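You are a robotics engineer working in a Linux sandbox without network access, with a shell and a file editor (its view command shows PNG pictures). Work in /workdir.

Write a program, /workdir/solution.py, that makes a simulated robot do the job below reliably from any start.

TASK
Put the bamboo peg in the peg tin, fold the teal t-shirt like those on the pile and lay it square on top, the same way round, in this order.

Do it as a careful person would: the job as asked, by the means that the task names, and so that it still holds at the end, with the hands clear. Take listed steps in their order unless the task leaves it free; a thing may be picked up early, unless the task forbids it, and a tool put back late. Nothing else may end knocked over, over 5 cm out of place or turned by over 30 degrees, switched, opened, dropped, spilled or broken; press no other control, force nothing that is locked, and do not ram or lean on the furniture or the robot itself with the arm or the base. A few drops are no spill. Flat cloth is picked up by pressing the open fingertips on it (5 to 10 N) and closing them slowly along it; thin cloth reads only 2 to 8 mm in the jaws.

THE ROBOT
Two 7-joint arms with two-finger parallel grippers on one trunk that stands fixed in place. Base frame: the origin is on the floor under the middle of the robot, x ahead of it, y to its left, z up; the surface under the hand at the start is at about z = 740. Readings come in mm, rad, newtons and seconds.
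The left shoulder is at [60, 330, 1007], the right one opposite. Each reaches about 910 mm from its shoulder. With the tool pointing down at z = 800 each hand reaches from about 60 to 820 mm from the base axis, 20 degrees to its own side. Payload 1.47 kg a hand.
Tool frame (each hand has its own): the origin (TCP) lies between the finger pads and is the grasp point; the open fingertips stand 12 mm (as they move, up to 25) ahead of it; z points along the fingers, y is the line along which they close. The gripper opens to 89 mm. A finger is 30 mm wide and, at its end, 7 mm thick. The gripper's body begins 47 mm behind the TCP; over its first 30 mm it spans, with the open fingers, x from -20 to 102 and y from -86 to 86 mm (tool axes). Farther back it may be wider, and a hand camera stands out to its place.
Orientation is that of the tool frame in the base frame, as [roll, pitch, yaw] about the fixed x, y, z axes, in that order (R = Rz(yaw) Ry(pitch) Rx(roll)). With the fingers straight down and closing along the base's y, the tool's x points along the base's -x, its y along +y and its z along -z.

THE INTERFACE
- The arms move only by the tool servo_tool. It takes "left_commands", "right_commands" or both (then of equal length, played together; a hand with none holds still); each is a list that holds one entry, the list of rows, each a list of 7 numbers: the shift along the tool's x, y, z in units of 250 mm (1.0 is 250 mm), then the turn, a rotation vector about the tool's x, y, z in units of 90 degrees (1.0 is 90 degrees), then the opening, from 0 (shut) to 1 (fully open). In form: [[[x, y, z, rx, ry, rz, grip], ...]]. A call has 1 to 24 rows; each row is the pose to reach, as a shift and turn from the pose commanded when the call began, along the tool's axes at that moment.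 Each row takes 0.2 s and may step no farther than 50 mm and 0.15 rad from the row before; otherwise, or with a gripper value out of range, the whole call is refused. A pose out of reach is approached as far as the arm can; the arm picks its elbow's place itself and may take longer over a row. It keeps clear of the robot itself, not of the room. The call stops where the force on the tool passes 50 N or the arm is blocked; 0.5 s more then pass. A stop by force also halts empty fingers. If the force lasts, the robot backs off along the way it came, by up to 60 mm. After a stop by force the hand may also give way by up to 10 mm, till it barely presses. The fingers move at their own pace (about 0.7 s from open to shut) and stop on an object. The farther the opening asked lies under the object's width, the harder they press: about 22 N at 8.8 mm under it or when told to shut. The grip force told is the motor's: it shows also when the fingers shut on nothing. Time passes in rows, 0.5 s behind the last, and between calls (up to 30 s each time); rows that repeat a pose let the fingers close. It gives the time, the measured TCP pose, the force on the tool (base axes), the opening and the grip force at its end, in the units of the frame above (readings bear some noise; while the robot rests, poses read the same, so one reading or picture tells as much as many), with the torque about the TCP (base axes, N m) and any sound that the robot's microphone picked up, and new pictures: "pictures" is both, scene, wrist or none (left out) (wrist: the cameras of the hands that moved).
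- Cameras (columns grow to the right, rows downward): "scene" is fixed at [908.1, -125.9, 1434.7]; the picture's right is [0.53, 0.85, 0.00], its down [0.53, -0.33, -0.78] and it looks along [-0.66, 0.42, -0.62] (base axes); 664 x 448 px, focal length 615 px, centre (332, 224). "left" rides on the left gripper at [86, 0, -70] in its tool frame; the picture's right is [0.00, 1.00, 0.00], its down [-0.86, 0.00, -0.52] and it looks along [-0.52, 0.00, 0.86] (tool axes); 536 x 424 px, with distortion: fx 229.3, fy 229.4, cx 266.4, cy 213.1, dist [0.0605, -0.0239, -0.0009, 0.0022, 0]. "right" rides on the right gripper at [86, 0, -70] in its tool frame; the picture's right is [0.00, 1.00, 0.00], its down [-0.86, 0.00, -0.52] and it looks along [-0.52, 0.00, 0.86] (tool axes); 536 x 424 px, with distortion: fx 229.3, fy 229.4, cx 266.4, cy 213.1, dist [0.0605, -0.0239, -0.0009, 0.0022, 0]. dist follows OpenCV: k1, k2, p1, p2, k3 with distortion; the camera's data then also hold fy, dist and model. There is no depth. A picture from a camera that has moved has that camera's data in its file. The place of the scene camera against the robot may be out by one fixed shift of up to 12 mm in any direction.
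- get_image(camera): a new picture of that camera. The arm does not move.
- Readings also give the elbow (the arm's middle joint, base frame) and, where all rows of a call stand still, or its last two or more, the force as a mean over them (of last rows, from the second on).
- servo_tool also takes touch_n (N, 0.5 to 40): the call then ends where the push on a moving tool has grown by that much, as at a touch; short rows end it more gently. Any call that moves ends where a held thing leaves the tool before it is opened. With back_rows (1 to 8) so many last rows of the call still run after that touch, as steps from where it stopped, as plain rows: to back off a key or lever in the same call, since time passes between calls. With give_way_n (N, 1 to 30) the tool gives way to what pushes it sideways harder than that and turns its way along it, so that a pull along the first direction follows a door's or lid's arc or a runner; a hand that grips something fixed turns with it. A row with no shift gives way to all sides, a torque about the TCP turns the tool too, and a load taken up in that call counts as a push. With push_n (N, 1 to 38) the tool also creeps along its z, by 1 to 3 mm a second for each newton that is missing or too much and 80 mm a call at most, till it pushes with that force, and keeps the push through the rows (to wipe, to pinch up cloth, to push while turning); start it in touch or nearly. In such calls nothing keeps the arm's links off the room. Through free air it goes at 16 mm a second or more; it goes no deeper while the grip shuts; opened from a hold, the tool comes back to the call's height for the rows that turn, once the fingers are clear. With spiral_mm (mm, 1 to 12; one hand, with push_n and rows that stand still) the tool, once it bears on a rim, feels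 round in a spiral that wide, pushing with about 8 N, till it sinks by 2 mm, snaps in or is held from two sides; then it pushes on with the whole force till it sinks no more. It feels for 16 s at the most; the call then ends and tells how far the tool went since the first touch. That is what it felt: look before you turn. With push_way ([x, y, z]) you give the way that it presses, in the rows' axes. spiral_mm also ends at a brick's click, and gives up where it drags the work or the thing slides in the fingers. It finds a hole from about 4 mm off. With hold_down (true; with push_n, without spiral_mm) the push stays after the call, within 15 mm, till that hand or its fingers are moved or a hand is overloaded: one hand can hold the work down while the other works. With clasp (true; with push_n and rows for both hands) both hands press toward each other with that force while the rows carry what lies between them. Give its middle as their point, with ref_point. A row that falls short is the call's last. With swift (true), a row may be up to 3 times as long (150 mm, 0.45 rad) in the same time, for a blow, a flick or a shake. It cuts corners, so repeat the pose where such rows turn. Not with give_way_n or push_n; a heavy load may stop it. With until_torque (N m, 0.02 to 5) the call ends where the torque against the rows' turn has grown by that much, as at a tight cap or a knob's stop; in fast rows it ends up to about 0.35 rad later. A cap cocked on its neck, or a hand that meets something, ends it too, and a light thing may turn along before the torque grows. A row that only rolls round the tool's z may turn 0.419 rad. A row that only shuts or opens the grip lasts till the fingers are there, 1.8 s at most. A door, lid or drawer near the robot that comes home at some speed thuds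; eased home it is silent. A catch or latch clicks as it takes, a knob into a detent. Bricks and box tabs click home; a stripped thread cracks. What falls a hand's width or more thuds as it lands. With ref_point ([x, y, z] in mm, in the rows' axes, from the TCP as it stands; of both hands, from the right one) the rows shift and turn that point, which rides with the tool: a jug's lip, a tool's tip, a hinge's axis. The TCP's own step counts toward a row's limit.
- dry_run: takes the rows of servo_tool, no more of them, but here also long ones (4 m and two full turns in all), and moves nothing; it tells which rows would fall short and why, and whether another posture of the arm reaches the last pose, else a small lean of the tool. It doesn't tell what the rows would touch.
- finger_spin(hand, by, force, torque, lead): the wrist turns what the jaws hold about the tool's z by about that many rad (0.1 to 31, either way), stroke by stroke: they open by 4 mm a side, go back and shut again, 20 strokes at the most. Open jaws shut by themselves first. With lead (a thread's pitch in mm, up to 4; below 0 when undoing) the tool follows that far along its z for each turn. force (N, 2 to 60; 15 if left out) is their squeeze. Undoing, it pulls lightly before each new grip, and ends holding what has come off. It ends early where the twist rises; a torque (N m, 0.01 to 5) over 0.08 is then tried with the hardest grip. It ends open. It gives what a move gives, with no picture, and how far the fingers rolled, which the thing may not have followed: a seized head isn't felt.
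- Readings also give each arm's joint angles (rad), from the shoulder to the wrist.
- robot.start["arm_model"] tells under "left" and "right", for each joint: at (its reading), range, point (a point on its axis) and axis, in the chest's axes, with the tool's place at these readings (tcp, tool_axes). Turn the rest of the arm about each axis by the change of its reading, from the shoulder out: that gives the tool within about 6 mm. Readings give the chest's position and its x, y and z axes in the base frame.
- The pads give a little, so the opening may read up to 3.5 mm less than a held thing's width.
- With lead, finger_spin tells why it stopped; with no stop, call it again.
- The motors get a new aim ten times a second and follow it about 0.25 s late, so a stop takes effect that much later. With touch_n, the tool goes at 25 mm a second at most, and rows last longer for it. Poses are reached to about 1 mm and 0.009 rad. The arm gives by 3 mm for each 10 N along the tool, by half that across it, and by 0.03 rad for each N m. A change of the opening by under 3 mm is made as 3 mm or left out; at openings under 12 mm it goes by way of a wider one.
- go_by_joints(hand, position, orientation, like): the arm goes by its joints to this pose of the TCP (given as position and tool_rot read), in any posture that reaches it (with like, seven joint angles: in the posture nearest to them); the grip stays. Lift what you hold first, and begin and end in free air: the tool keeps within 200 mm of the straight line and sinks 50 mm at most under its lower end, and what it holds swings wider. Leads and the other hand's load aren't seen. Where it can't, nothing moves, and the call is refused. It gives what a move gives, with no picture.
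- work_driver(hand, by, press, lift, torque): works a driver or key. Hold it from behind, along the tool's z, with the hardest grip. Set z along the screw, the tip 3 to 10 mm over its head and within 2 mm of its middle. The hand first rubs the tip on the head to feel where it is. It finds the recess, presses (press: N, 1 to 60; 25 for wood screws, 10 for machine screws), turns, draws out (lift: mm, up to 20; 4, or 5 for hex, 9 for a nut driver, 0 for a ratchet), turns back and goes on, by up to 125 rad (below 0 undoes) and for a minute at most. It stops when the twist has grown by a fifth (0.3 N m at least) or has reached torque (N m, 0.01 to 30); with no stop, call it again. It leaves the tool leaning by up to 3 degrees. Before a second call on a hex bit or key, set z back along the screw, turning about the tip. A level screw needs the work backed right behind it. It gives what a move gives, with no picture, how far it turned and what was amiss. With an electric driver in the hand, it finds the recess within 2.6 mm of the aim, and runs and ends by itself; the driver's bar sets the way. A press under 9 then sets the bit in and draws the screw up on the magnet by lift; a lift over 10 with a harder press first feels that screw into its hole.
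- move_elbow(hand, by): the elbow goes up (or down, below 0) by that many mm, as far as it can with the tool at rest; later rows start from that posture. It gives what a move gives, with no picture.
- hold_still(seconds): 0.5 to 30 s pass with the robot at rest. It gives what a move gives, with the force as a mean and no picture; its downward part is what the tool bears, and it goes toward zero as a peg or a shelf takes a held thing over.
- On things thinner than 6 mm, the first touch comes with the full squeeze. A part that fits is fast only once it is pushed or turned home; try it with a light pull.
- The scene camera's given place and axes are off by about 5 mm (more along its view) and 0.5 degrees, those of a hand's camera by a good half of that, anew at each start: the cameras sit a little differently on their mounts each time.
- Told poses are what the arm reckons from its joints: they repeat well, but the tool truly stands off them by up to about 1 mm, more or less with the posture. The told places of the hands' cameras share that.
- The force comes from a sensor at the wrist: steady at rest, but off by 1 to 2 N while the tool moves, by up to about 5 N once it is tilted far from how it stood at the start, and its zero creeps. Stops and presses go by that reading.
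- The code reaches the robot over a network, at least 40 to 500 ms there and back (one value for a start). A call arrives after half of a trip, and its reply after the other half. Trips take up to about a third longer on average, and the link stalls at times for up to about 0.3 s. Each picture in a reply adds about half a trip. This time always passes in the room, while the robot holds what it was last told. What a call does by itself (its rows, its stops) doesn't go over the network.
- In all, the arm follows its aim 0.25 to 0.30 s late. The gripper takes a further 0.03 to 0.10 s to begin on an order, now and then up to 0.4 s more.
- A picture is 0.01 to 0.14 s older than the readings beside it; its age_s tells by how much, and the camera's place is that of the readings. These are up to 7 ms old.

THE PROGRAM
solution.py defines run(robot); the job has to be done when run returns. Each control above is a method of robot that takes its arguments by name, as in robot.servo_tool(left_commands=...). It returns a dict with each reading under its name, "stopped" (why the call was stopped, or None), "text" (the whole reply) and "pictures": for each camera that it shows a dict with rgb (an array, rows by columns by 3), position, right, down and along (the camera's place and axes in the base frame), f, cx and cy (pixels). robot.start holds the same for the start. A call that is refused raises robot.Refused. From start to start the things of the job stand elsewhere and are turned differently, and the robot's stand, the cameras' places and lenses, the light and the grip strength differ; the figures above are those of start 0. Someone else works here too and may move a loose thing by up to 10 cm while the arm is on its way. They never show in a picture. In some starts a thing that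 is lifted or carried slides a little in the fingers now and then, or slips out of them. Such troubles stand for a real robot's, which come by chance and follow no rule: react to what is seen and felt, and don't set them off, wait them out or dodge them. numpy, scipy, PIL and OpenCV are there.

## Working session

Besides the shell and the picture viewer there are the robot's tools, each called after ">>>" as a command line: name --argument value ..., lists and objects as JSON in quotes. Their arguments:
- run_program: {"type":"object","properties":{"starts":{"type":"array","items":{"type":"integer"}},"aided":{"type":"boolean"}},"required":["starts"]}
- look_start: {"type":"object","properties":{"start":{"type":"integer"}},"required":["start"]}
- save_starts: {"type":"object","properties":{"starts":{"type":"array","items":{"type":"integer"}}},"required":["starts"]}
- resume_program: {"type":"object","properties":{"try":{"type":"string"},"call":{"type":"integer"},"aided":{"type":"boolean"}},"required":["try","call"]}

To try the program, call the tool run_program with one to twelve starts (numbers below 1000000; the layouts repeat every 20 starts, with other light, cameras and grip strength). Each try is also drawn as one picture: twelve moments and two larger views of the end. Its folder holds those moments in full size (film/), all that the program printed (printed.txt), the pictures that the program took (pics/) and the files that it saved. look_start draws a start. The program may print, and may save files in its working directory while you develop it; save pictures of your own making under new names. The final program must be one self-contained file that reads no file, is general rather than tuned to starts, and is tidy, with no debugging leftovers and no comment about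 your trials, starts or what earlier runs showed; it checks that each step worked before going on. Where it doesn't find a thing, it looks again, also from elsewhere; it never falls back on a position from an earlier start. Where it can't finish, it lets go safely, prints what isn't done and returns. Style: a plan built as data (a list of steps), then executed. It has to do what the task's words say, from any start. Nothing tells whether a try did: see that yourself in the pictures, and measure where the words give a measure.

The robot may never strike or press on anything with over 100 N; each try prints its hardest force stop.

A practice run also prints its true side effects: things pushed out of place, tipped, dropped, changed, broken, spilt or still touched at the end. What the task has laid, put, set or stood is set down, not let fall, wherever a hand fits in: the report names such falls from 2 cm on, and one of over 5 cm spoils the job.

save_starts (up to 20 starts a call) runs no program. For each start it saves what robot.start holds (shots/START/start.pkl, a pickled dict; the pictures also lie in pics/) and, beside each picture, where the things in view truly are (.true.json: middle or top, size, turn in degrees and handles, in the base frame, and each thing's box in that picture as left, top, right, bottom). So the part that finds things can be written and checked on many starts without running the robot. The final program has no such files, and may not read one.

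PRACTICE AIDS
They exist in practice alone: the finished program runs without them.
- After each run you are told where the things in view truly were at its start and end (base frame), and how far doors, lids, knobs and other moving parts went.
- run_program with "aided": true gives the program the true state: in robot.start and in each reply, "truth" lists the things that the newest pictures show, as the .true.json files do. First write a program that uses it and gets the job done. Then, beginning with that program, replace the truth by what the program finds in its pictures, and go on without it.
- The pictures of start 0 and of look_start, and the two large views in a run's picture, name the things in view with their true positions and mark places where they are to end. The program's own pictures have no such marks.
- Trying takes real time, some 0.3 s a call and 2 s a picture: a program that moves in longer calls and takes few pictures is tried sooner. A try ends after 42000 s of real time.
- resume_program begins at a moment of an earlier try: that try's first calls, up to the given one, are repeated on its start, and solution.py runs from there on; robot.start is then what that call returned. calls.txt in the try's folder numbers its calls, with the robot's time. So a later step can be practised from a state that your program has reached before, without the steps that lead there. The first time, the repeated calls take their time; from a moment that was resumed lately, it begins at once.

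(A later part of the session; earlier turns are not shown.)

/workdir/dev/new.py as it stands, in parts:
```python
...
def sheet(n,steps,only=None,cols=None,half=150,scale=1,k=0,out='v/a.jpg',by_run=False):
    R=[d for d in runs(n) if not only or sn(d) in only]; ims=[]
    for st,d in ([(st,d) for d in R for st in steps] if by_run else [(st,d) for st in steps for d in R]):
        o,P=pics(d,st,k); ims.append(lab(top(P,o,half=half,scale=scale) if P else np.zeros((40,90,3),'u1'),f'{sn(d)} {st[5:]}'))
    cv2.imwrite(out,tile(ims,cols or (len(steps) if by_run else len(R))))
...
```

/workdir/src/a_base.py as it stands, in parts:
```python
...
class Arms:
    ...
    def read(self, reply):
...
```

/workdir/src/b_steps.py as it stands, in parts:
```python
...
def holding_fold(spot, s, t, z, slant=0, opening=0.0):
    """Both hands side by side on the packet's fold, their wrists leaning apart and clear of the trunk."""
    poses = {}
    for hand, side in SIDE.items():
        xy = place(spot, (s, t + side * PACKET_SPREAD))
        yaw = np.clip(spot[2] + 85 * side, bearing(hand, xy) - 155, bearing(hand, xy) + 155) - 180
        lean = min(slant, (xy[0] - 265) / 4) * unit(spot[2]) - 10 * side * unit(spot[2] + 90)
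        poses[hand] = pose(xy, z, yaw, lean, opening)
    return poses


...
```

```bash
cd /workdir; cat src/z_dev.py src/v014.py; cat dev/new.py; cat dev/fake2.py
```

```text
# ======== development hooks
import os, sys, time, pickle, traceback
_F=open('log.txt','w'); _T0=time.time(); _N=[0,0]; _J=[None]; _TRUE={}
np.set_printoptions(precision=1,suppress=True,linewidth=200)
def log(*a): print(*a,file=_F,flush=True)
START=int(os.getcwd().split('start')[-1].split('_')[0]); FAKE=os.getcwd().startswith('/tmp')
def _step():
    f=sys._getframe(1); names=[]
    while f: names.append(f.f_code.co_name); f=f.f_back
    acts=[s.action.__name__ for s in PLAN]
    return next((n for n in names if n in acts or n=='let_go'),'x'),next((n for n in names if n in('feel_down','pinch','release','look','carry')),'move')
def _keep(o,tag):
    pickle.dump(o,open(f'obs_{_N[1]:03d}_{tag}.pkl','wb')); _N[1]+=1
    for t in o.get('truth') or []:
        _TRUE[t['name']]=t
        if 'own_corners' in t: log('      obs',_N[1]-1,tag,np.array(t['own_corners']+[t['neck']]).astype(int).tolist(),t['lies_open'],t['top_z'])
class Spy:
    def __init__(s,r): s.r=r; s.start=r.start; s.Refused=r.Refused; s.last=r.start
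    def say(s,o,what):
        _N[0]+=1; s.last=o; step,kind=_step()
        log(f"{_N[0]} [{step}.{what or kind}] t={o['time']:.0f} wall={time.time()-_T0:.0f}",*[f"{h[0]}:{np.round(o[h+'_position']).astype(int).tolist()} F{o[h+'_force']} w{o[h+'_grip_width']} j{np.array(o[h+'_joint angles'])[[2,3,6]]}" for h in HANDS],'STOP '+o['stopped'][:90] if o['stopped'] else '')
        for l in o['text'].split('\n'):
            if 'reach' in l or 'sound' in l or 'heard' in l: log('    !!',l[:200])
        return o
    def servo_tool(s,**k):
        step,kind=_step(); cloth=step not in('put_peg_in_tin','find_things','lift_by_loose_end')
        n=max(len(v[0]) for a,v in k.items() if a.endswith('commands'))
        if FILM and cloth and (kind=='carry' or (kind=='pinch' and k.get('right_commands',[[[1]]])[0][-1][-1]==0)): k['pictures']='both'
        o=s.say(s.r.servo_tool(**k),'')
        if 'pictures' in k: _keep(o,step+'.'+kind)
        return o
    def go_by_joints(s,**k): return s.say(s.r.go_by_joints(**k),'joints')
    def get_image(s,camera):
        o=s.r.get_image(camera=camera); _N[0]+=1; _keep({**s.last,**o},_step()[0]+'.'+camera); return o
def _spy(name):
    f=globals()[name]
    def g(*a,**k):
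        r=f(*a,**k); log('     ',name,r); return r
    globals()[name]=g
for _n in('find_tin','find_pile','find_peg','find_hanging_corner'): _spy(_n)
_fc=find_collar
def find_collar(*a):
    r=_fc(*a); log('      collar',r[0]); return r
_se=side_edges
def side_edges(st,rows):
    r=_se(st,rows)
    if len(rows)>5: log('      edges s',st[:,0].min().round(),st[:,0].max().round(),'right',r[0][::3].astype(int),'left',r[1][::3].astype(int))
    return r
_fs=Job.free_spot
def _free(s,shape,*a):
    r=_fs(s,shape,*a); p=place(r,dense(shape,12.)); log('      spot',r,'tin',gap(s.tin,TIN,p).min().round(),'board',gap(s.pile,BOARD,p).min().round()); return r
Job.free_spot=_free
_run=run; FILM=True
def print(*a,**k):
    import builtins
    if 'file' not in k: log('PRINT',*a)
    builtins.print(*a,**k)
_lg=Job.let_go
def _let(s):
    _FAILS.append(1)
    if sys.exc_info()[0] is not Missed and _N[0]>GIVE_UP_AFTER and len(_FAILS)>RETRIES: globals()['MOST_SETBACKS']=0
    _lg(s)
Job.let_go=_let; GIVE_UP_AFTER=0; RETRIES=0; _FAILS=[]
def extra(job): pass
def run(robot):
    spy=Spy(robot); init=Job.__init__
    def keep(s,r): init(s,r); _J[0]=s
    Job.__init__=keep
    try:
        _run(spy)
        if MOST_SETBACKS: extra(_J[0])
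    except Exception: log(traceback.format_exc())
GIVE_UP_AFTER=34
HI,LO=(1.0,12),(0.85,0)
VAR={ # from collar, iron, apex, extra, half apex
400:(40,0,HI,12,.42),403:(70,0,LO,12,.52),404:(70,1,HI,24,.42),405:(100,1,HI,12,.52),409:(70,1,LO,24,.42),410:(100,0,HI,24,.52),
411:(40,0,LO,24,.52),413:(100,1,LO,12,.42),416:(70,0,HI,12,.42),417:(55,0,HI,24,.52),418:(85,1,HI,12,.42),419:(55,1,LO,12,.42)}
FROM_COLLAR,IRON,FLAP_APEX,FLAP_EXTRA,HALF_APEX=VAR.get(START,VAR[416]); log(VAR.get(START))
def extra(job):
    p=job.pile; a=job.arms
    a.move({'right':[pose(p[:2]+[0,-60],1150,-180,opening=1)],'left':[pose(place(p,(0,340)),930,-90,(0,-60),1)]}); a.picture('left')
import sys,time; sys.path.insert(0,'/workdir/dev')
from show import tile,lab,runs,obs,bgr,shirt,ortho,load
import glob,os
exec(open('/workdir/src/a_base.py').read()+open('/workdir/src/b_steps.py').read())
np.set_printoptions(precision=1,suppress=True,linewidth=200)
def arr(p): return {k:(np.asarray(v) if isinstance(v,(list,tuple)) else v) for k,v in p.items()}
def gained(p,g): return {**p,'rgb':(p['rgb']*g).clip(0,255).astype(np.uint8)}
def oldpics(d,tag):
    o=obs(d,tag); s=obs(d,'survey')[0]
    if not o: return None,None
    return o[-1],[gained(o[-1]['pictures'][h],colour_gains(s['pictures'][h])) for h in HANDS if h in o[-1]['pictures']]
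def sn(d): return int(d.split('start')[1].split('_')[0])
def files(d,pat): return sorted(glob.glob(f'{d}/obs_*_{pat}.pkl'))
def rgain(d): return {h:colour_gains(load(files(d,'find_things.'+h)[0])['pictures'][h]) for h in HANDS}
def pics(d,step,k=0):
    """k-th pair of pictures taken in a step, and the reply."""
    G=rgain(d); P=[]; o=None
    for h in HANDS:
        F=files(d,f'{step}.{h}')
        if len(F)>(k if k>=0 else -k-1):
            x=load(F[k]); P.append(gained(x['pictures'][h],G[h])); o=x if o is None or shirt(x) else o
    return o,P
def px(p): return tuple(int(round(v)) for v in ((np.array(p[:2])-CORNER)/CELL)[::-1])
def top(P,o=None,z=745,half=150,x1=740,c=None,scale=1,draw=None):
    im=mosaic(P,z)[0].astype('u1')[:,:,::-1].copy(); t=shirt(o) if o else None
    if draw: draw(im)
    cy=px((0,c if c is not None else t['centre'][1] if t else 30))[0]; lo=max(0,cy-half); n=int((x1-150)/2)
    im=np.ascontiguousarray(im[:n,lo:lo+2*half][::-1,::-1])
    if scale!=1: im=cv2.resize(im,None,fx=scale,fy=scale,interpolation=cv2.INTER_CUBIC)
    if t:
        for k,p in enumerate(t['own_corners']+[t['neck']]):
            u,v=px(p); cv2.putText(im,'HhSsN'[k],(int((2*half-1-(u-lo))*scale)-4,int((n-1-v)*scale)+4),0,0.35,(0,0,255),1)
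    return im
def sheet(n,steps,only=None,cols=None,half=150,scale=1,k=0,out='v/a.jpg',by_run=False):
    R=[d for d in runs(n) if not only or sn(d) in only]; ims=[]
    for st,d in ([(st,d) for d in R for st in steps] if by_run else [(st,d) for st in steps for d in R]):
        o,P=pics(d,st,k); ims.append(lab(top(P,o,half=half,scale=scale) if P else np.zeros((40,90,3),'u1'),f'{sn(d)} {st[5:]}'))
    cv2.imwrite(out,tile(ims,cols or (len(steps) if by_run else len(R))))
def film(d,pat,cams=('scene',),s=0.6,crop=None):
    ims=[]
    for f in files(d,pat):
        o=load(f)
        for c in cams:
            if c in o['pictures']:
                im=bgr(o['pictures'][c]); im=im if crop is None else im[crop[0]:crop[1],crop[2]:crop[3]]
                ims.append(lab(cv2.resize(im,None,fx=s,fy=s,interpolation=cv2.INTER_AREA),f"{sn(d)} {os.path.basename(f)[5:18]}"))
    return ims
"""Runs the steps on the kinematic stand-in with made-up sightings."""
import sys; sys.path.insert(0,'/workdir/dev')
from fake import Fake
import pickle,numpy as np
from layouts import L
CHEST=(75,-90)
def go(n,extra='',verbose=False):
    G={}; exec(open('/workdir/src/a_base.py').read()+open('/workdir/src/b_steps.py').read()+extra,G)
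    l=L[n%20]; f=Fake(n); place=G['place']; cells=G['cells_in']; GRID=G['GRID']; SH=G['SHIRT']
    pile=l.get('pile',np.array([400,-470.,10]))
    G['find_tin']=lambda P:l['tin'].copy(); G['find_pile']=lambda P:pile.copy()
    G['find_peg']=lambda P,z=None:(l['tin'] if z else l['peg']).copy()
    heap=np.array([(452,0),(400,10),(320,100),(335,210),(490,150),(495,55)],float)
    G['find_shirt']=lambda *a:cells(heap); le=G['loose_ends']
    G['find_hanging_corner']=lambda P,top:np.array([390,15,988.])
    G['Arms'].picture=lambda s,h:None
    D=np.load('/workdir/dev/D.npy')
    def step():
        fr=sys._getframe(); names=[]
        while fr: names.append(fr.f_code.co_name); fr=fr.f_back
        return next((x for x in names if x in [s.action.__name__ for s in G['PLAN']]),'x')
    def see(s,middle,z=0):
        x=min(middle[0]+60,525); s.arms.look({"left": (x, max(middle[1] + 150, 150)), "right": (x, min(middle[1] - 150, -100))}); st=step()
        DR=G['DROOPING']
        poly={'find_shoulders':D,'find_outline':DR,'check_left_side':np.c_[DR[:,0],np.minimum(DR[:,1],93)],'find_hem':np.c_[SH[:,0],SH[:,1].clip(-93,93)],'find_packet':np.c_[SH[:,0].clip(0,226),SH[:,1].clip(-93,93)]}.get(st)
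        s.footprint=cells(place(s.shirt,poly)); return GRID[s.footprint],np.tile(place(s.shirt,CHEST),(500*(st=='find_shoulders'),1))
    G['Job'].see_shirt=see
    sv=f.servo_tool
    def servo(**k):
        o=sv(**k)
        if step()=='put_peg_in_tin' and f.g['left']==0: o['left_grip_width']=16
        for h in f.track:
            if f.track[h]:
                Q=np.array(f.track[h]); 
                if verbose or abs(Q[:,6]).max()>2.9 or Q[:,3].max()>2.97: print('    ',f.n,step(),h,np.round(f.p[h]),'j7',Q[:,6].min().round(2),Q[:,6].max().round(2),'j4',Q[:,3].max().round(2),'j6',Q[:,5].min().round(2),Q[:,5].max().round(2),file=sys.stderr)
        return o
    f.servo_tool=servo
    fs=G['Job'].free_spot
    def free(s,shape,*a):
        r=fs(s,shape,*a); p=place(r,G['dense'](shape,12.)); print('   spot',r,'tin',G['gap'](s.tin,G['TIN'],p).min().round(),'board',G['gap'](s.pile,G['BOARD'],p).min().round(),file=sys.stderr); return r
    G['Job'].free_spot=free; G['MOST_SETBACKS']=0
    print('start',n,file=sys.stderr); G['run'](f); print('   time',round(f.t),'calls',f.n,file=sys.stderr)
if __name__=='__main__':
    for n in sys.argv[1:]: go(int(n.rstrip('v')),verbose=n.endswith('v'))
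```

```bash
cd /workdir; sed -i 's/bearing(hand, xy) - 155, bearing(hand, xy) + 155/bearing(hand, xy) - 145, bearing(hand, xy) + 145/' src/b_steps.py; cat src/a_base.py src/b_steps.py src/z_dev.py src/v014.py > solution.py; python3 -c "import ast;ast.parse(open('solution.py').read())"; python3 dev/fake2.py 0 4 11 2>&1 | tail -30
```

```text
start 0
   spot [370.  80.   0.] tin 138.0 board 31.0
   spot [235.  12.   0.] tin 183.0 board 47.0
   time 160 calls 64
start 4
   spot [270. 180.  -5.] tin 22.0 board 14.0
   spot [215.  84.   8.] tin 18.0 board -1.0
   close call 53 [137, 11, 23, 23] [273. 151. 792.] [286.  31. 792.]
   close call 54 [131, 3, 23, 23] [246. 147. 872.] [259.  27. 872.]
   close call 55 [135, 0, 23, 23] [ 424.  255. 1214.] [ 424. -100. 1215.]
   time 160 calls 64
start 11
   spot [330. 250.  -5.] tin 32.0 board 28.0
   spot [215. 172.   0.] tin 37.0 board 24.0
   close call 38 [135, 11, 10, 15] [627. 331. 826.] [319. 364. 828.]
   close call 41 [126, 5, 10, 15] [627. 223. 775.] [338. 176. 778.]
   time 160 calls 64
```

>>> run_program --starts '[400,403,404,405,409,410,411,413,416,417,418,419]' --aided true

```text
start 400: the program ran to its end; ended at 238 s after 97 calls; force stops 0; side effects: none; picture: runs/015_start400/film.png
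truly, at the start (base frame, mm): bamboo peg middle [325.0, 359.0, 748.0], turned 177.0 degrees; peg tin top [519.0, 447.0, 744.0], turned -115.0 degrees; teal t-shirt middle [403.0, 114.0, 772.0], its own corners (two of the hem, then the upper outer ends) [[324.0, 110.0, 741.0], [396.0, 118.0, 741.0], [452.0, 16.0, 741.0], [348.0, 191.0, 741.0]], the middle of its top edge [487.0, 92.0, 745.0], 21% lying open; peg tin middle [519.0, 447.0, 760.0], turned -115.0 degrees
truly, at the end (base frame, mm): bamboo peg middle [518.0, 447.0, 752.0], turned -115.0 degrees; peg tin top [519.0, 447.0, 744.0], turned -115.0 degrees; teal t-shirt middle [357.0, -365.0, 800.0], its own corners (two of the hem, then the upper outer ends) [[468.0, -306.0, 769.0], [362.0, -422.0, 792.0], [301.0, -452.0, 776.0], [335.0, -301.0, 804.0]], the middle of its top edge [483.0, -395.0, 792.0], 35% lying open; folded teal t-shirt middle [388.0, -375.0, 780.0], turned -113.0 degrees; folded teal t-shirt middle [393.0, -381.0, 759.0], turned -116.0 degrees; shirt board middle [393.0, -381.0, 744.0], turned -115.0 degrees

start 403: the program ran to its end; ended at 265 s after 97 calls; force stops 0; side effects: none; picture: runs/015_start403/film.png
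truly, at the start (base frame, mm): bamboo peg middle [338.0, 303.0, 748.0], turned 50.0 degrees; peg tin top [501.0, 314.0, 744.0], turned -91.0 degrees; teal t-shirt middle [403.0, 14.0, 772.0], its own corners (two of the hem, then the upper outer ends) [[324.0, 10.0, 741.0], [396.0, 18.0, 741.0], [452.0, -84.0, 741.0], [348.0, 91.0, 741.0]], the middle of its top edge [487.0, -8.0, 745.0], 21% lying open; peg tin middle [501.0, 314.0, 760.0], turned -91.0 degrees
truly, at the end (base frame, mm): bamboo peg middle [502.0, 317.0, 752.0], turned -92.0 degrees; peg tin top [501.0, 314.0, 744.0], turned -91.0 degrees; teal t-shirt middle [424.0, -469.0, 811.0], its own corners (two of the hem, then the upper outer ends) [[486.0, -468.0, 792.0], [445.0, -536.0, 793.0], [417.0, -525.0, 819.0], [479.0, -419.0, 818.0]], the middle of its top edge [510.0, -510.0, 792.0], 25% lying open; folded teal t-shirt middle [440.0, -477.0, 780.0], turned -112.0 degrees; folded teal t-shirt middle [446.0, -484.0, 759.0], turned -115.0 degrees; shirt board middle [445.0, -483.0, 744.0], turned -113.0 degrees; washing basket middle [818.0, -448.0, 780.0], turned -92.0 degrees

start 404: the program ran to its end; ended at 214 s after 95 calls; force stops 0; side effects: none; picture: runs/015_start404/film.png
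truly, at the start (base frame, mm): bamboo peg middle [325.0, 427.0, 748.0], turned 99.0 degrees; peg tin top [441.0, 375.0, 744.0], turned 62.0 degrees; teal t-shirt middle [403.0, 114.0, 772.0], its own corners (two of the hem, then the upper outer ends) [[324.0, 110.0, 741.0], [396.0, 118.0, 741.0], [452.0, 16.0, 741.0], [348.0, 191.0, 741.0]], the middle of its top edge [487.0, 92.0, 745.0], 21% lying open; folded teal t-shirt middle [426.0, -201.0, 780.0], turned -77.0 degrees; peg tin middle [441.0, 375.0, 760.0], turned 62.0 degrees; folded teal t-shirt middle [439.0, -200.0, 759.0], turned -80.0 degrees; shirt board middle [433.0, -203.0, 744.0], turned -78.0 degrees
truly, at the end (base frame, mm): bamboo peg middle [437.0, 375.0, 752.0], turned 61.0 degrees; peg tin top [441.0, 375.0, 744.0], turned 62.0 degrees; teal t-shirt middle [414.0, -205.0, 806.0], its own corners (two of the hem, then the upper outer ends) [[483.0, -106.0, 797.0], [459.0, -288.0, 791.0], [440.0, -253.0, 796.0], [429.0, -122.0, 810.0]], the middle of its top edge [545.0, -195.0, 791.0], 32% lying open; peg tin middle [441.0, 375.0, 760.0], turned 62.0 degrees; folded teal t-shirt middle [426.0, -201.0, 780.0], turned -77.0 degrees; folded teal t-shirt middle [439.0, -200.0, 759.0], turned -80.0 degrees; shirt board middle [433.0, -203.0, 744.0], turned -78.0 degrees

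start 405: the program ran to its end; ended at 210 s after 95 calls; force stops 0; side effects: none; picture: runs/015_start405/film.png
truly, at the start (base frame, mm): bamboo peg middle [354.0, 397.0, 748.0], turned -103.0 degrees; peg tin top [525.0, 398.0, 744.0], turned -111.0 degrees; teal t-shirt middle [403.0, 114.0, 772.0], its own corners (two of the hem, then the upper outer ends) [[324.0, 110.0, 741.0], [396.0, 118.0, 741.0], [452.0, 16.0, 741.0], [348.0, 191.0, 741.0]], the middle of its top edge [487.0, 92.0, 745.0], 21% lying open; peg tin middle [525.0, 398.0, 760.0], turned -111.0 degrees
truly, at the end (base frame, mm): bamboo peg middle [523.0, 397.0, 752.0], turned -111.0 degrees; peg tin top [525.0, 398.0, 744.0], turned -111.0 degrees; teal t-shirt middle [427.0, -386.0, 810.0], its own corners (two of the hem, then the upper outer ends) [[487.0, -306.0, 801.0], [512.0, -407.0, 800.0], [459.0, -386.0, 822.0], [414.0, -338.0, 809.0]], the middle of its top edge [529.0, -340.0, 792.0], 25% lying open; folded teal t-shirt middle [441.0, -375.0, 780.0], turned -62.0 degrees; folded teal t-shirt middle [453.0, -381.0, 759.0], turned -65.0 degrees; shirt board middle [449.0, -375.0, 744.0], turned -63.0 degrees

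start 409: the program ran to its end; ended at 214 s after 96 calls; force stops 0; side effects: none; picture: runs/015_start409/film.png
truly, at the start (base frame, mm): bamboo peg middle [344.0, 447.0, 748.0], turned 44.0 degrees; peg tin top [491.0, 437.0, 744.0], turned -128.0 degrees; teal t-shirt middle [403.0, 114.0, 772.0], its own corners (two of the hem, then the upper outer ends) [[324.0, 110.0, 741.0], [396.0, 118.0, 741.0], [452.0, 16.0, 741.0], [348.0, 191.0, 741.0]], the middle of its top edge [487.0, 92.0, 745.0], 21% lying open; peg tin middle [491.0, 437.0, 760.0], turned -128.0 degrees
truly, at the end (base frame, mm): bamboo peg middle [489.0, 437.0, 752.0], turned 52.0 degrees; peg tin top [491.0, 437.0, 744.0], turned -128.0 degrees; teal t-shirt middle [345.0, -360.0, 801.0], its own corners (two of the hem, then the upper outer ends) [[373.0, -270.0, 771.0], [421.0, -440.0, 793.0], [332.0, -406.0, 796.0], [354.0, -267.0, 767.0]], the middle of its top edge [458.0, -366.0, 800.0], 33% lying open; folded teal t-shirt middle [373.0, -366.0, 780.0], turned -74.0 degrees; folded teal t-shirt middle [386.0, -365.0, 759.0], turned -77.0 degrees; shirt board middle [380.0, -367.0, 744.0], turned -75.0 degrees

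start 410: the program ran to its end; ended at 92 s after 50 calls; force stops 0; side effects: none; picture: runs/015_start410/film.png
truly, at the start (base frame, mm): bamboo peg middle [334.0, 447.0, 748.0], turned -49.0 degrees; peg tin top [446.0, 391.0, 744.0], turned 83.0 degrees; teal t-shirt middle [403.0, 114.0, 772.0], its own corners (two of the hem, then the upper outer ends) [[324.0, 110.0, 741.0], [396.0, 118.0, 741.0], [452.0, 16.0, 741.0], [348.0, 191.0, 741.0]], the middle of its top edge [487.0, 92.0, 745.0], 21% lying open; peg tin middle [446.0, 391.0, 760.0], turned 83.0 degrees
truly, at the end (base frame, mm): bamboo peg middle [445.0, 387.0, 752.0], turned 84.0 degrees; peg tin top [446.0, 391.0, 744.0], turned 83.0 degrees; teal t-shirt middle [428.0, 0.0, 747.0], its own corners (two of the hem, then the upper outer ends) [[595.0, 181.0, 745.0], [628.0, -136.0, 743.0], [366.0, -222.0, 743.0], [372.0, 220.0, 755.0]], the middle of its top edge [320.0, -17.0, 749.0], 68% lying open; peg tin middle [446.0, 391.0, 760.0], turned 83.0 degrees
Could not find its shoulders: the shirt has not come open face up
Not done: find its shoulders; lay it on its face; find its outline; fold the left side in; check that fold; fold the right side in; find its hem; fold it in half; find the packet; lay it on the pile; check the pile

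start 411: the program ran to its end; ended at 223 s after 96 calls; force stops 0; side effects: none; picture: runs/015_start411/film.png
truly, at the start (base frame, mm): bamboo peg middle [326.0, 371.0, 748.0], turned 24.0 degrees; peg tin top [508.0, 447.0, 744.0], turned -63.0 degrees; teal t-shirt middle [403.0, 114.0, 772.0], its own corners (two of the hem, then the upper outer ends) [[324.0, 110.0, 741.0], [396.0, 118.0, 741.0], [452.0, 16.0, 741.0], [348.0, 191.0, 741.0]], the middle of its top edge [487.0, 92.0, 745.0], 21% lying open; peg tin middle [508.0, 447.0, 760.0], turned -63.0 degrees; folded teal t-shirt middle [408.0, -181.0, 780.0], turned -62.0 degrees; folded teal t-shirt middle [420.0, -187.0, 759.0], turned -65.0 degrees; shirt board middle [415.0, -181.0, 744.0], turned -64.0 degrees
truly, at the end (base frame, mm): bamboo peg middle [507.0, 449.0, 752.0], turned -61.0 degrees; peg tin top [508.0, 447.0, 744.0], turned -63.0 degrees; teal t-shirt middle [381.0, -194.0, 801.0], its own corners (two of the hem, then the upper outer ends) [[421.0, -82.0, 796.0], [361.0, -225.0, 792.0], [451.0, -278.0, 769.0], [338.0, -177.0, 800.0]], the middle of its top edge [493.0, -121.0, 792.0], 34% lying open; folded teal t-shirt middle [408.0, -181.0, 780.0], turned -62.0 degrees; folded teal t-shirt middle [420.0, -187.0, 759.0], turned -65.0 degrees; shirt board middle [415.0, -181.0, 744.0], turned -64.0 degrees; peg tin middle [508.0, 447.0, 760.0], turned -63.0 degrees

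start 413: the program ran to its end; ended at 227 s after 84 calls; force stops 0; side effects: none; picture: runs/015_start413/film.png
truly, at the start (base frame, mm): bamboo peg middle [320.0, 298.0, 748.0], turned 102.0 degrees; peg tin top [433.0, 271.0, 744.0], turned 84.0 degrees; teal t-shirt middle [403.0, 14.0, 772.0], its own corners (two of the hem, then the upper outer ends) [[324.0, 10.0, 741.0], [396.0, 18.0, 741.0], [452.0, -84.0, 741.0], [348.0, 91.0, 741.0]], the middle of its top edge [487.0, -8.0, 745.0], 21% lying open; peg tin middle [433.0, 271.0, 760.0], turned 84.0 degrees; folded teal t-shirt middle [371.0, -414.0, 780.0], turned -62.0 degrees
truly, at the end (base frame, mm): bamboo peg middle [439.0, 270.0, 752.0], turned 84.0 degrees; peg tin top [433.0, 271.0, 744.0], turned 84.0 degrees; teal t-shirt middle [384.0, -18.0, 754.0], its own corners (two of the hem, then the upper outer ends) [[410.0, -48.0, 779.0], [488.0, 31.0, 750.0], [368.0, -74.0, 766.0], [331.0, 46.0, 756.0]], the middle of its top edge [257.0, -40.0, 742.0], 34% lying open; peg tin middle [433.0, 271.0, 760.0], turned 84.0 degrees
Could not fold it in half: it has slipped from the fingers
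Not done: fold it in half; find the packet; lay it on the pile; check the pile

start 416: the program ran to its end; ended at 229 s after 97 calls; force stops 0; side effects: none; picture: runs/015_start416/film.png
truly, at the start (base frame, mm): bamboo peg middle [350.0, 458.0, 748.0], turned 87.0 degrees; peg tin top [490.0, 411.0, 744.0], turned -97.0 degrees; teal t-shirt middle [403.0, 114.0, 772.0], its own corners (two of the hem, then the upper outer ends) [[324.0, 110.0, 741.0], [396.0, 118.0, 741.0], [452.0, 16.0, 741.0], [348.0, 191.0, 741.0]], the middle of its top edge [487.0, 92.0, 745.0], 21% lying open
truly, at the end (base frame, mm): teal t-shirt middle [384.0, -342.0, 805.0], its own corners (two of the hem, then the upper outer ends) [[488.0, -317.0, 796.0], [395.0, -445.0, 781.0], [351.0, -402.0, 805.0], [407.0, -325.0, 796.0]], the middle of its top edge [494.0, -385.0, 799.0], 31% lying open; folded teal t-shirt middle [405.0, -344.0, 780.0], turned -111.0 degrees; folded teal t-shirt middle [411.0, -351.0, 759.0], turned -114.0 degrees; shirt board middle [410.0, -350.0, 744.0], turned -112.0 degrees

start 417: the program ran to its end; ended at 198 s after 94 calls; force stops 0; side effects: none; picture: runs/015_start417/film.png
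truly, at the start (base frame, mm): bamboo peg middle [340.0, 395.0, 748.0], turned -92.0 degrees; peg tin top [451.0, 374.0, 744.0], turned 14.0 degrees; teal t-shirt middle [403.0, 114.0, 772.0], its own corners (two of the hem, then the upper outer ends) [[324.0, 110.0, 741.0], [396.0, 118.0, 741.0], [452.0, 16.0, 741.0], [348.0, 191.0, 741.0]], the middle of its top edge [487.0, 92.0, 745.0], 21% lying open; peg tin middle [451.0, 374.0, 760.0], turned 14.0 degrees
truly, at the end (base frame, mm): bamboo peg middle [451.0, 376.0, 752.0], turned -165.0 degrees; peg tin top [451.0, 374.0, 744.0], turned 14.0 degrees; teal t-shirt middle [317.0, -378.0, 804.0], its own corners (two of the hem, then the upper outer ends) [[402.0, -269.0, 755.0], [326.0, -392.0, 792.0], [284.0, -472.0, 797.0], [295.0, -350.0, 798.0]], the middle of its top edge [441.0, -356.0, 798.0], 30% lying open; folded teal t-shirt middle [358.0, -377.0, 780.0], turned -81.0 degrees; folded teal t-shirt middle [371.0, -377.0, 759.0], turned -84.0 degrees; shirt board middle [365.0, -379.0, 744.0], turned -82.0 degrees

start 418: the program ran to its end; ended at 218 s after 96 calls; force stops 0; side effects: none; picture: runs/015_start418/film.png
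truly, at the start (base frame, mm): bamboo peg middle [333.0, 357.0, 748.0], turned 16.0 degrees; peg tin top [471.0, 378.0, 744.0], turned -91.0 degrees; teal t-shirt middle [403.0, 64.0, 772.0], its own corners (two of the hem, then the upper outer ends) [[324.0, 60.0, 741.0], [396.0, 68.0, 741.0], [452.0, -34.0, 741.0], [348.0, 141.0, 741.0]], the middle of its top edge [487.0, 42.0, 745.0], 21% lying open; peg tin middle [471.0, 378.0, 760.0], turned -91.0 degrees
truly, at the end (base frame, mm): bamboo peg middle [473.0, 371.0, 752.0], turned 87.0 degrees; peg tin top [471.0, 378.0, 744.0], turned -91.0 degrees; teal t-shirt middle [340.0, -446.0, 807.0], its own corners (two of the hem, then the upper outer ends) [[397.0, -398.0, 801.0], [404.0, -498.0, 792.0], [346.0, -469.0, 802.0], [345.0, -408.0, 812.0]], the middle of its top edge [463.0, -403.0, 802.0], 27% lying open; folded teal t-shirt middle [376.0, -434.0, 780.0], turned -71.0 degrees; folded teal t-shirt middle [389.0, -435.0, 759.0], turned -74.0 degrees; shirt board middle [383.0, -435.0, 744.0], turned -73.0 degrees

start 419: the program ran to its end; ended at 253 s after 105 calls; force stops 0; side effects: none; picture: runs/015_start419/film.png
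truly, at the start (base frame, mm): bamboo peg middle [342.0, 386.0, 748.0], turned -23.0 degrees; peg tin top [470.0, 362.0, 744.0], turned -107.0 degrees; teal t-shirt middle [403.0, 114.0, 772.0], its own corners (two of the hem, then the upper outer ends) [[324.0, 110.0, 741.0], [396.0, 118.0, 741.0], [452.0, 16.0, 741.0], [348.0, 191.0, 741.0]], the middle of its top edge [487.0, 92.0, 745.0], 21% lying open; folded teal t-shirt middle [412.0, -203.0, 780.0], turned -104.0 degrees; folded teal t-shirt middle [419.0, -214.0, 759.0], turned -107.0 degrees; shirt board middle [417.0, -208.0, 744.0], turned -106.0 degrees; peg tin middle [470.0, 362.0, 760.0], turned -107.0 degrees
truly, at the end (base frame, mm): bamboo peg middle [469.0, 359.0, 752.0], turned 72.0 degrees; peg tin top [470.0, 362.0, 744.0], turned -107.0 degrees; teal t-shirt middle [385.0, -195.0, 806.0], its own corners (two of the hem, then the upper outer ends) [[492.0, -119.0, 783.0], [400.0, -267.0, 792.0], [415.0, -260.0, 792.0], [439.0, -118.0, 807.0]], the middle of its top edge [508.0, -242.0, 792.0], 29% lying open; peg tin middle [470.0, 362.0, 760.0], turned -107.0 degrees; folded teal t-shirt middle [412.0, -203.0, 780.0], turned -105.0 degrees; folded teal t-shirt middle [419.0, -214.0, 759.0], turned -107.0 degrees; shirt board middle [417.0, -208.0, 744.0], turned -106.0 degrees
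```

```bash
cd /workdir; ls runs | tail -14; python3 -c "
exec(open('/workdir/dev/new.py').read())
sheet(15,['find_shoulders','find_outline','check_left_side','find_hem','find_packet'],only=[400,403,404,405,409,410],out='v/a.jpg')
sheet(15,['find_shoulders','find_outline','check_left_side','find_hem','find_packet'],only=[411,413,416,417,418,419],out='v/b.jpg')
"
```

```text
014_start40
014_start60
015_start400
015_start403
015_start404
015_start405
015_start409
015_start410
015_start411
015_start413
015_start416
015_start417
015_start418
015_start419
```

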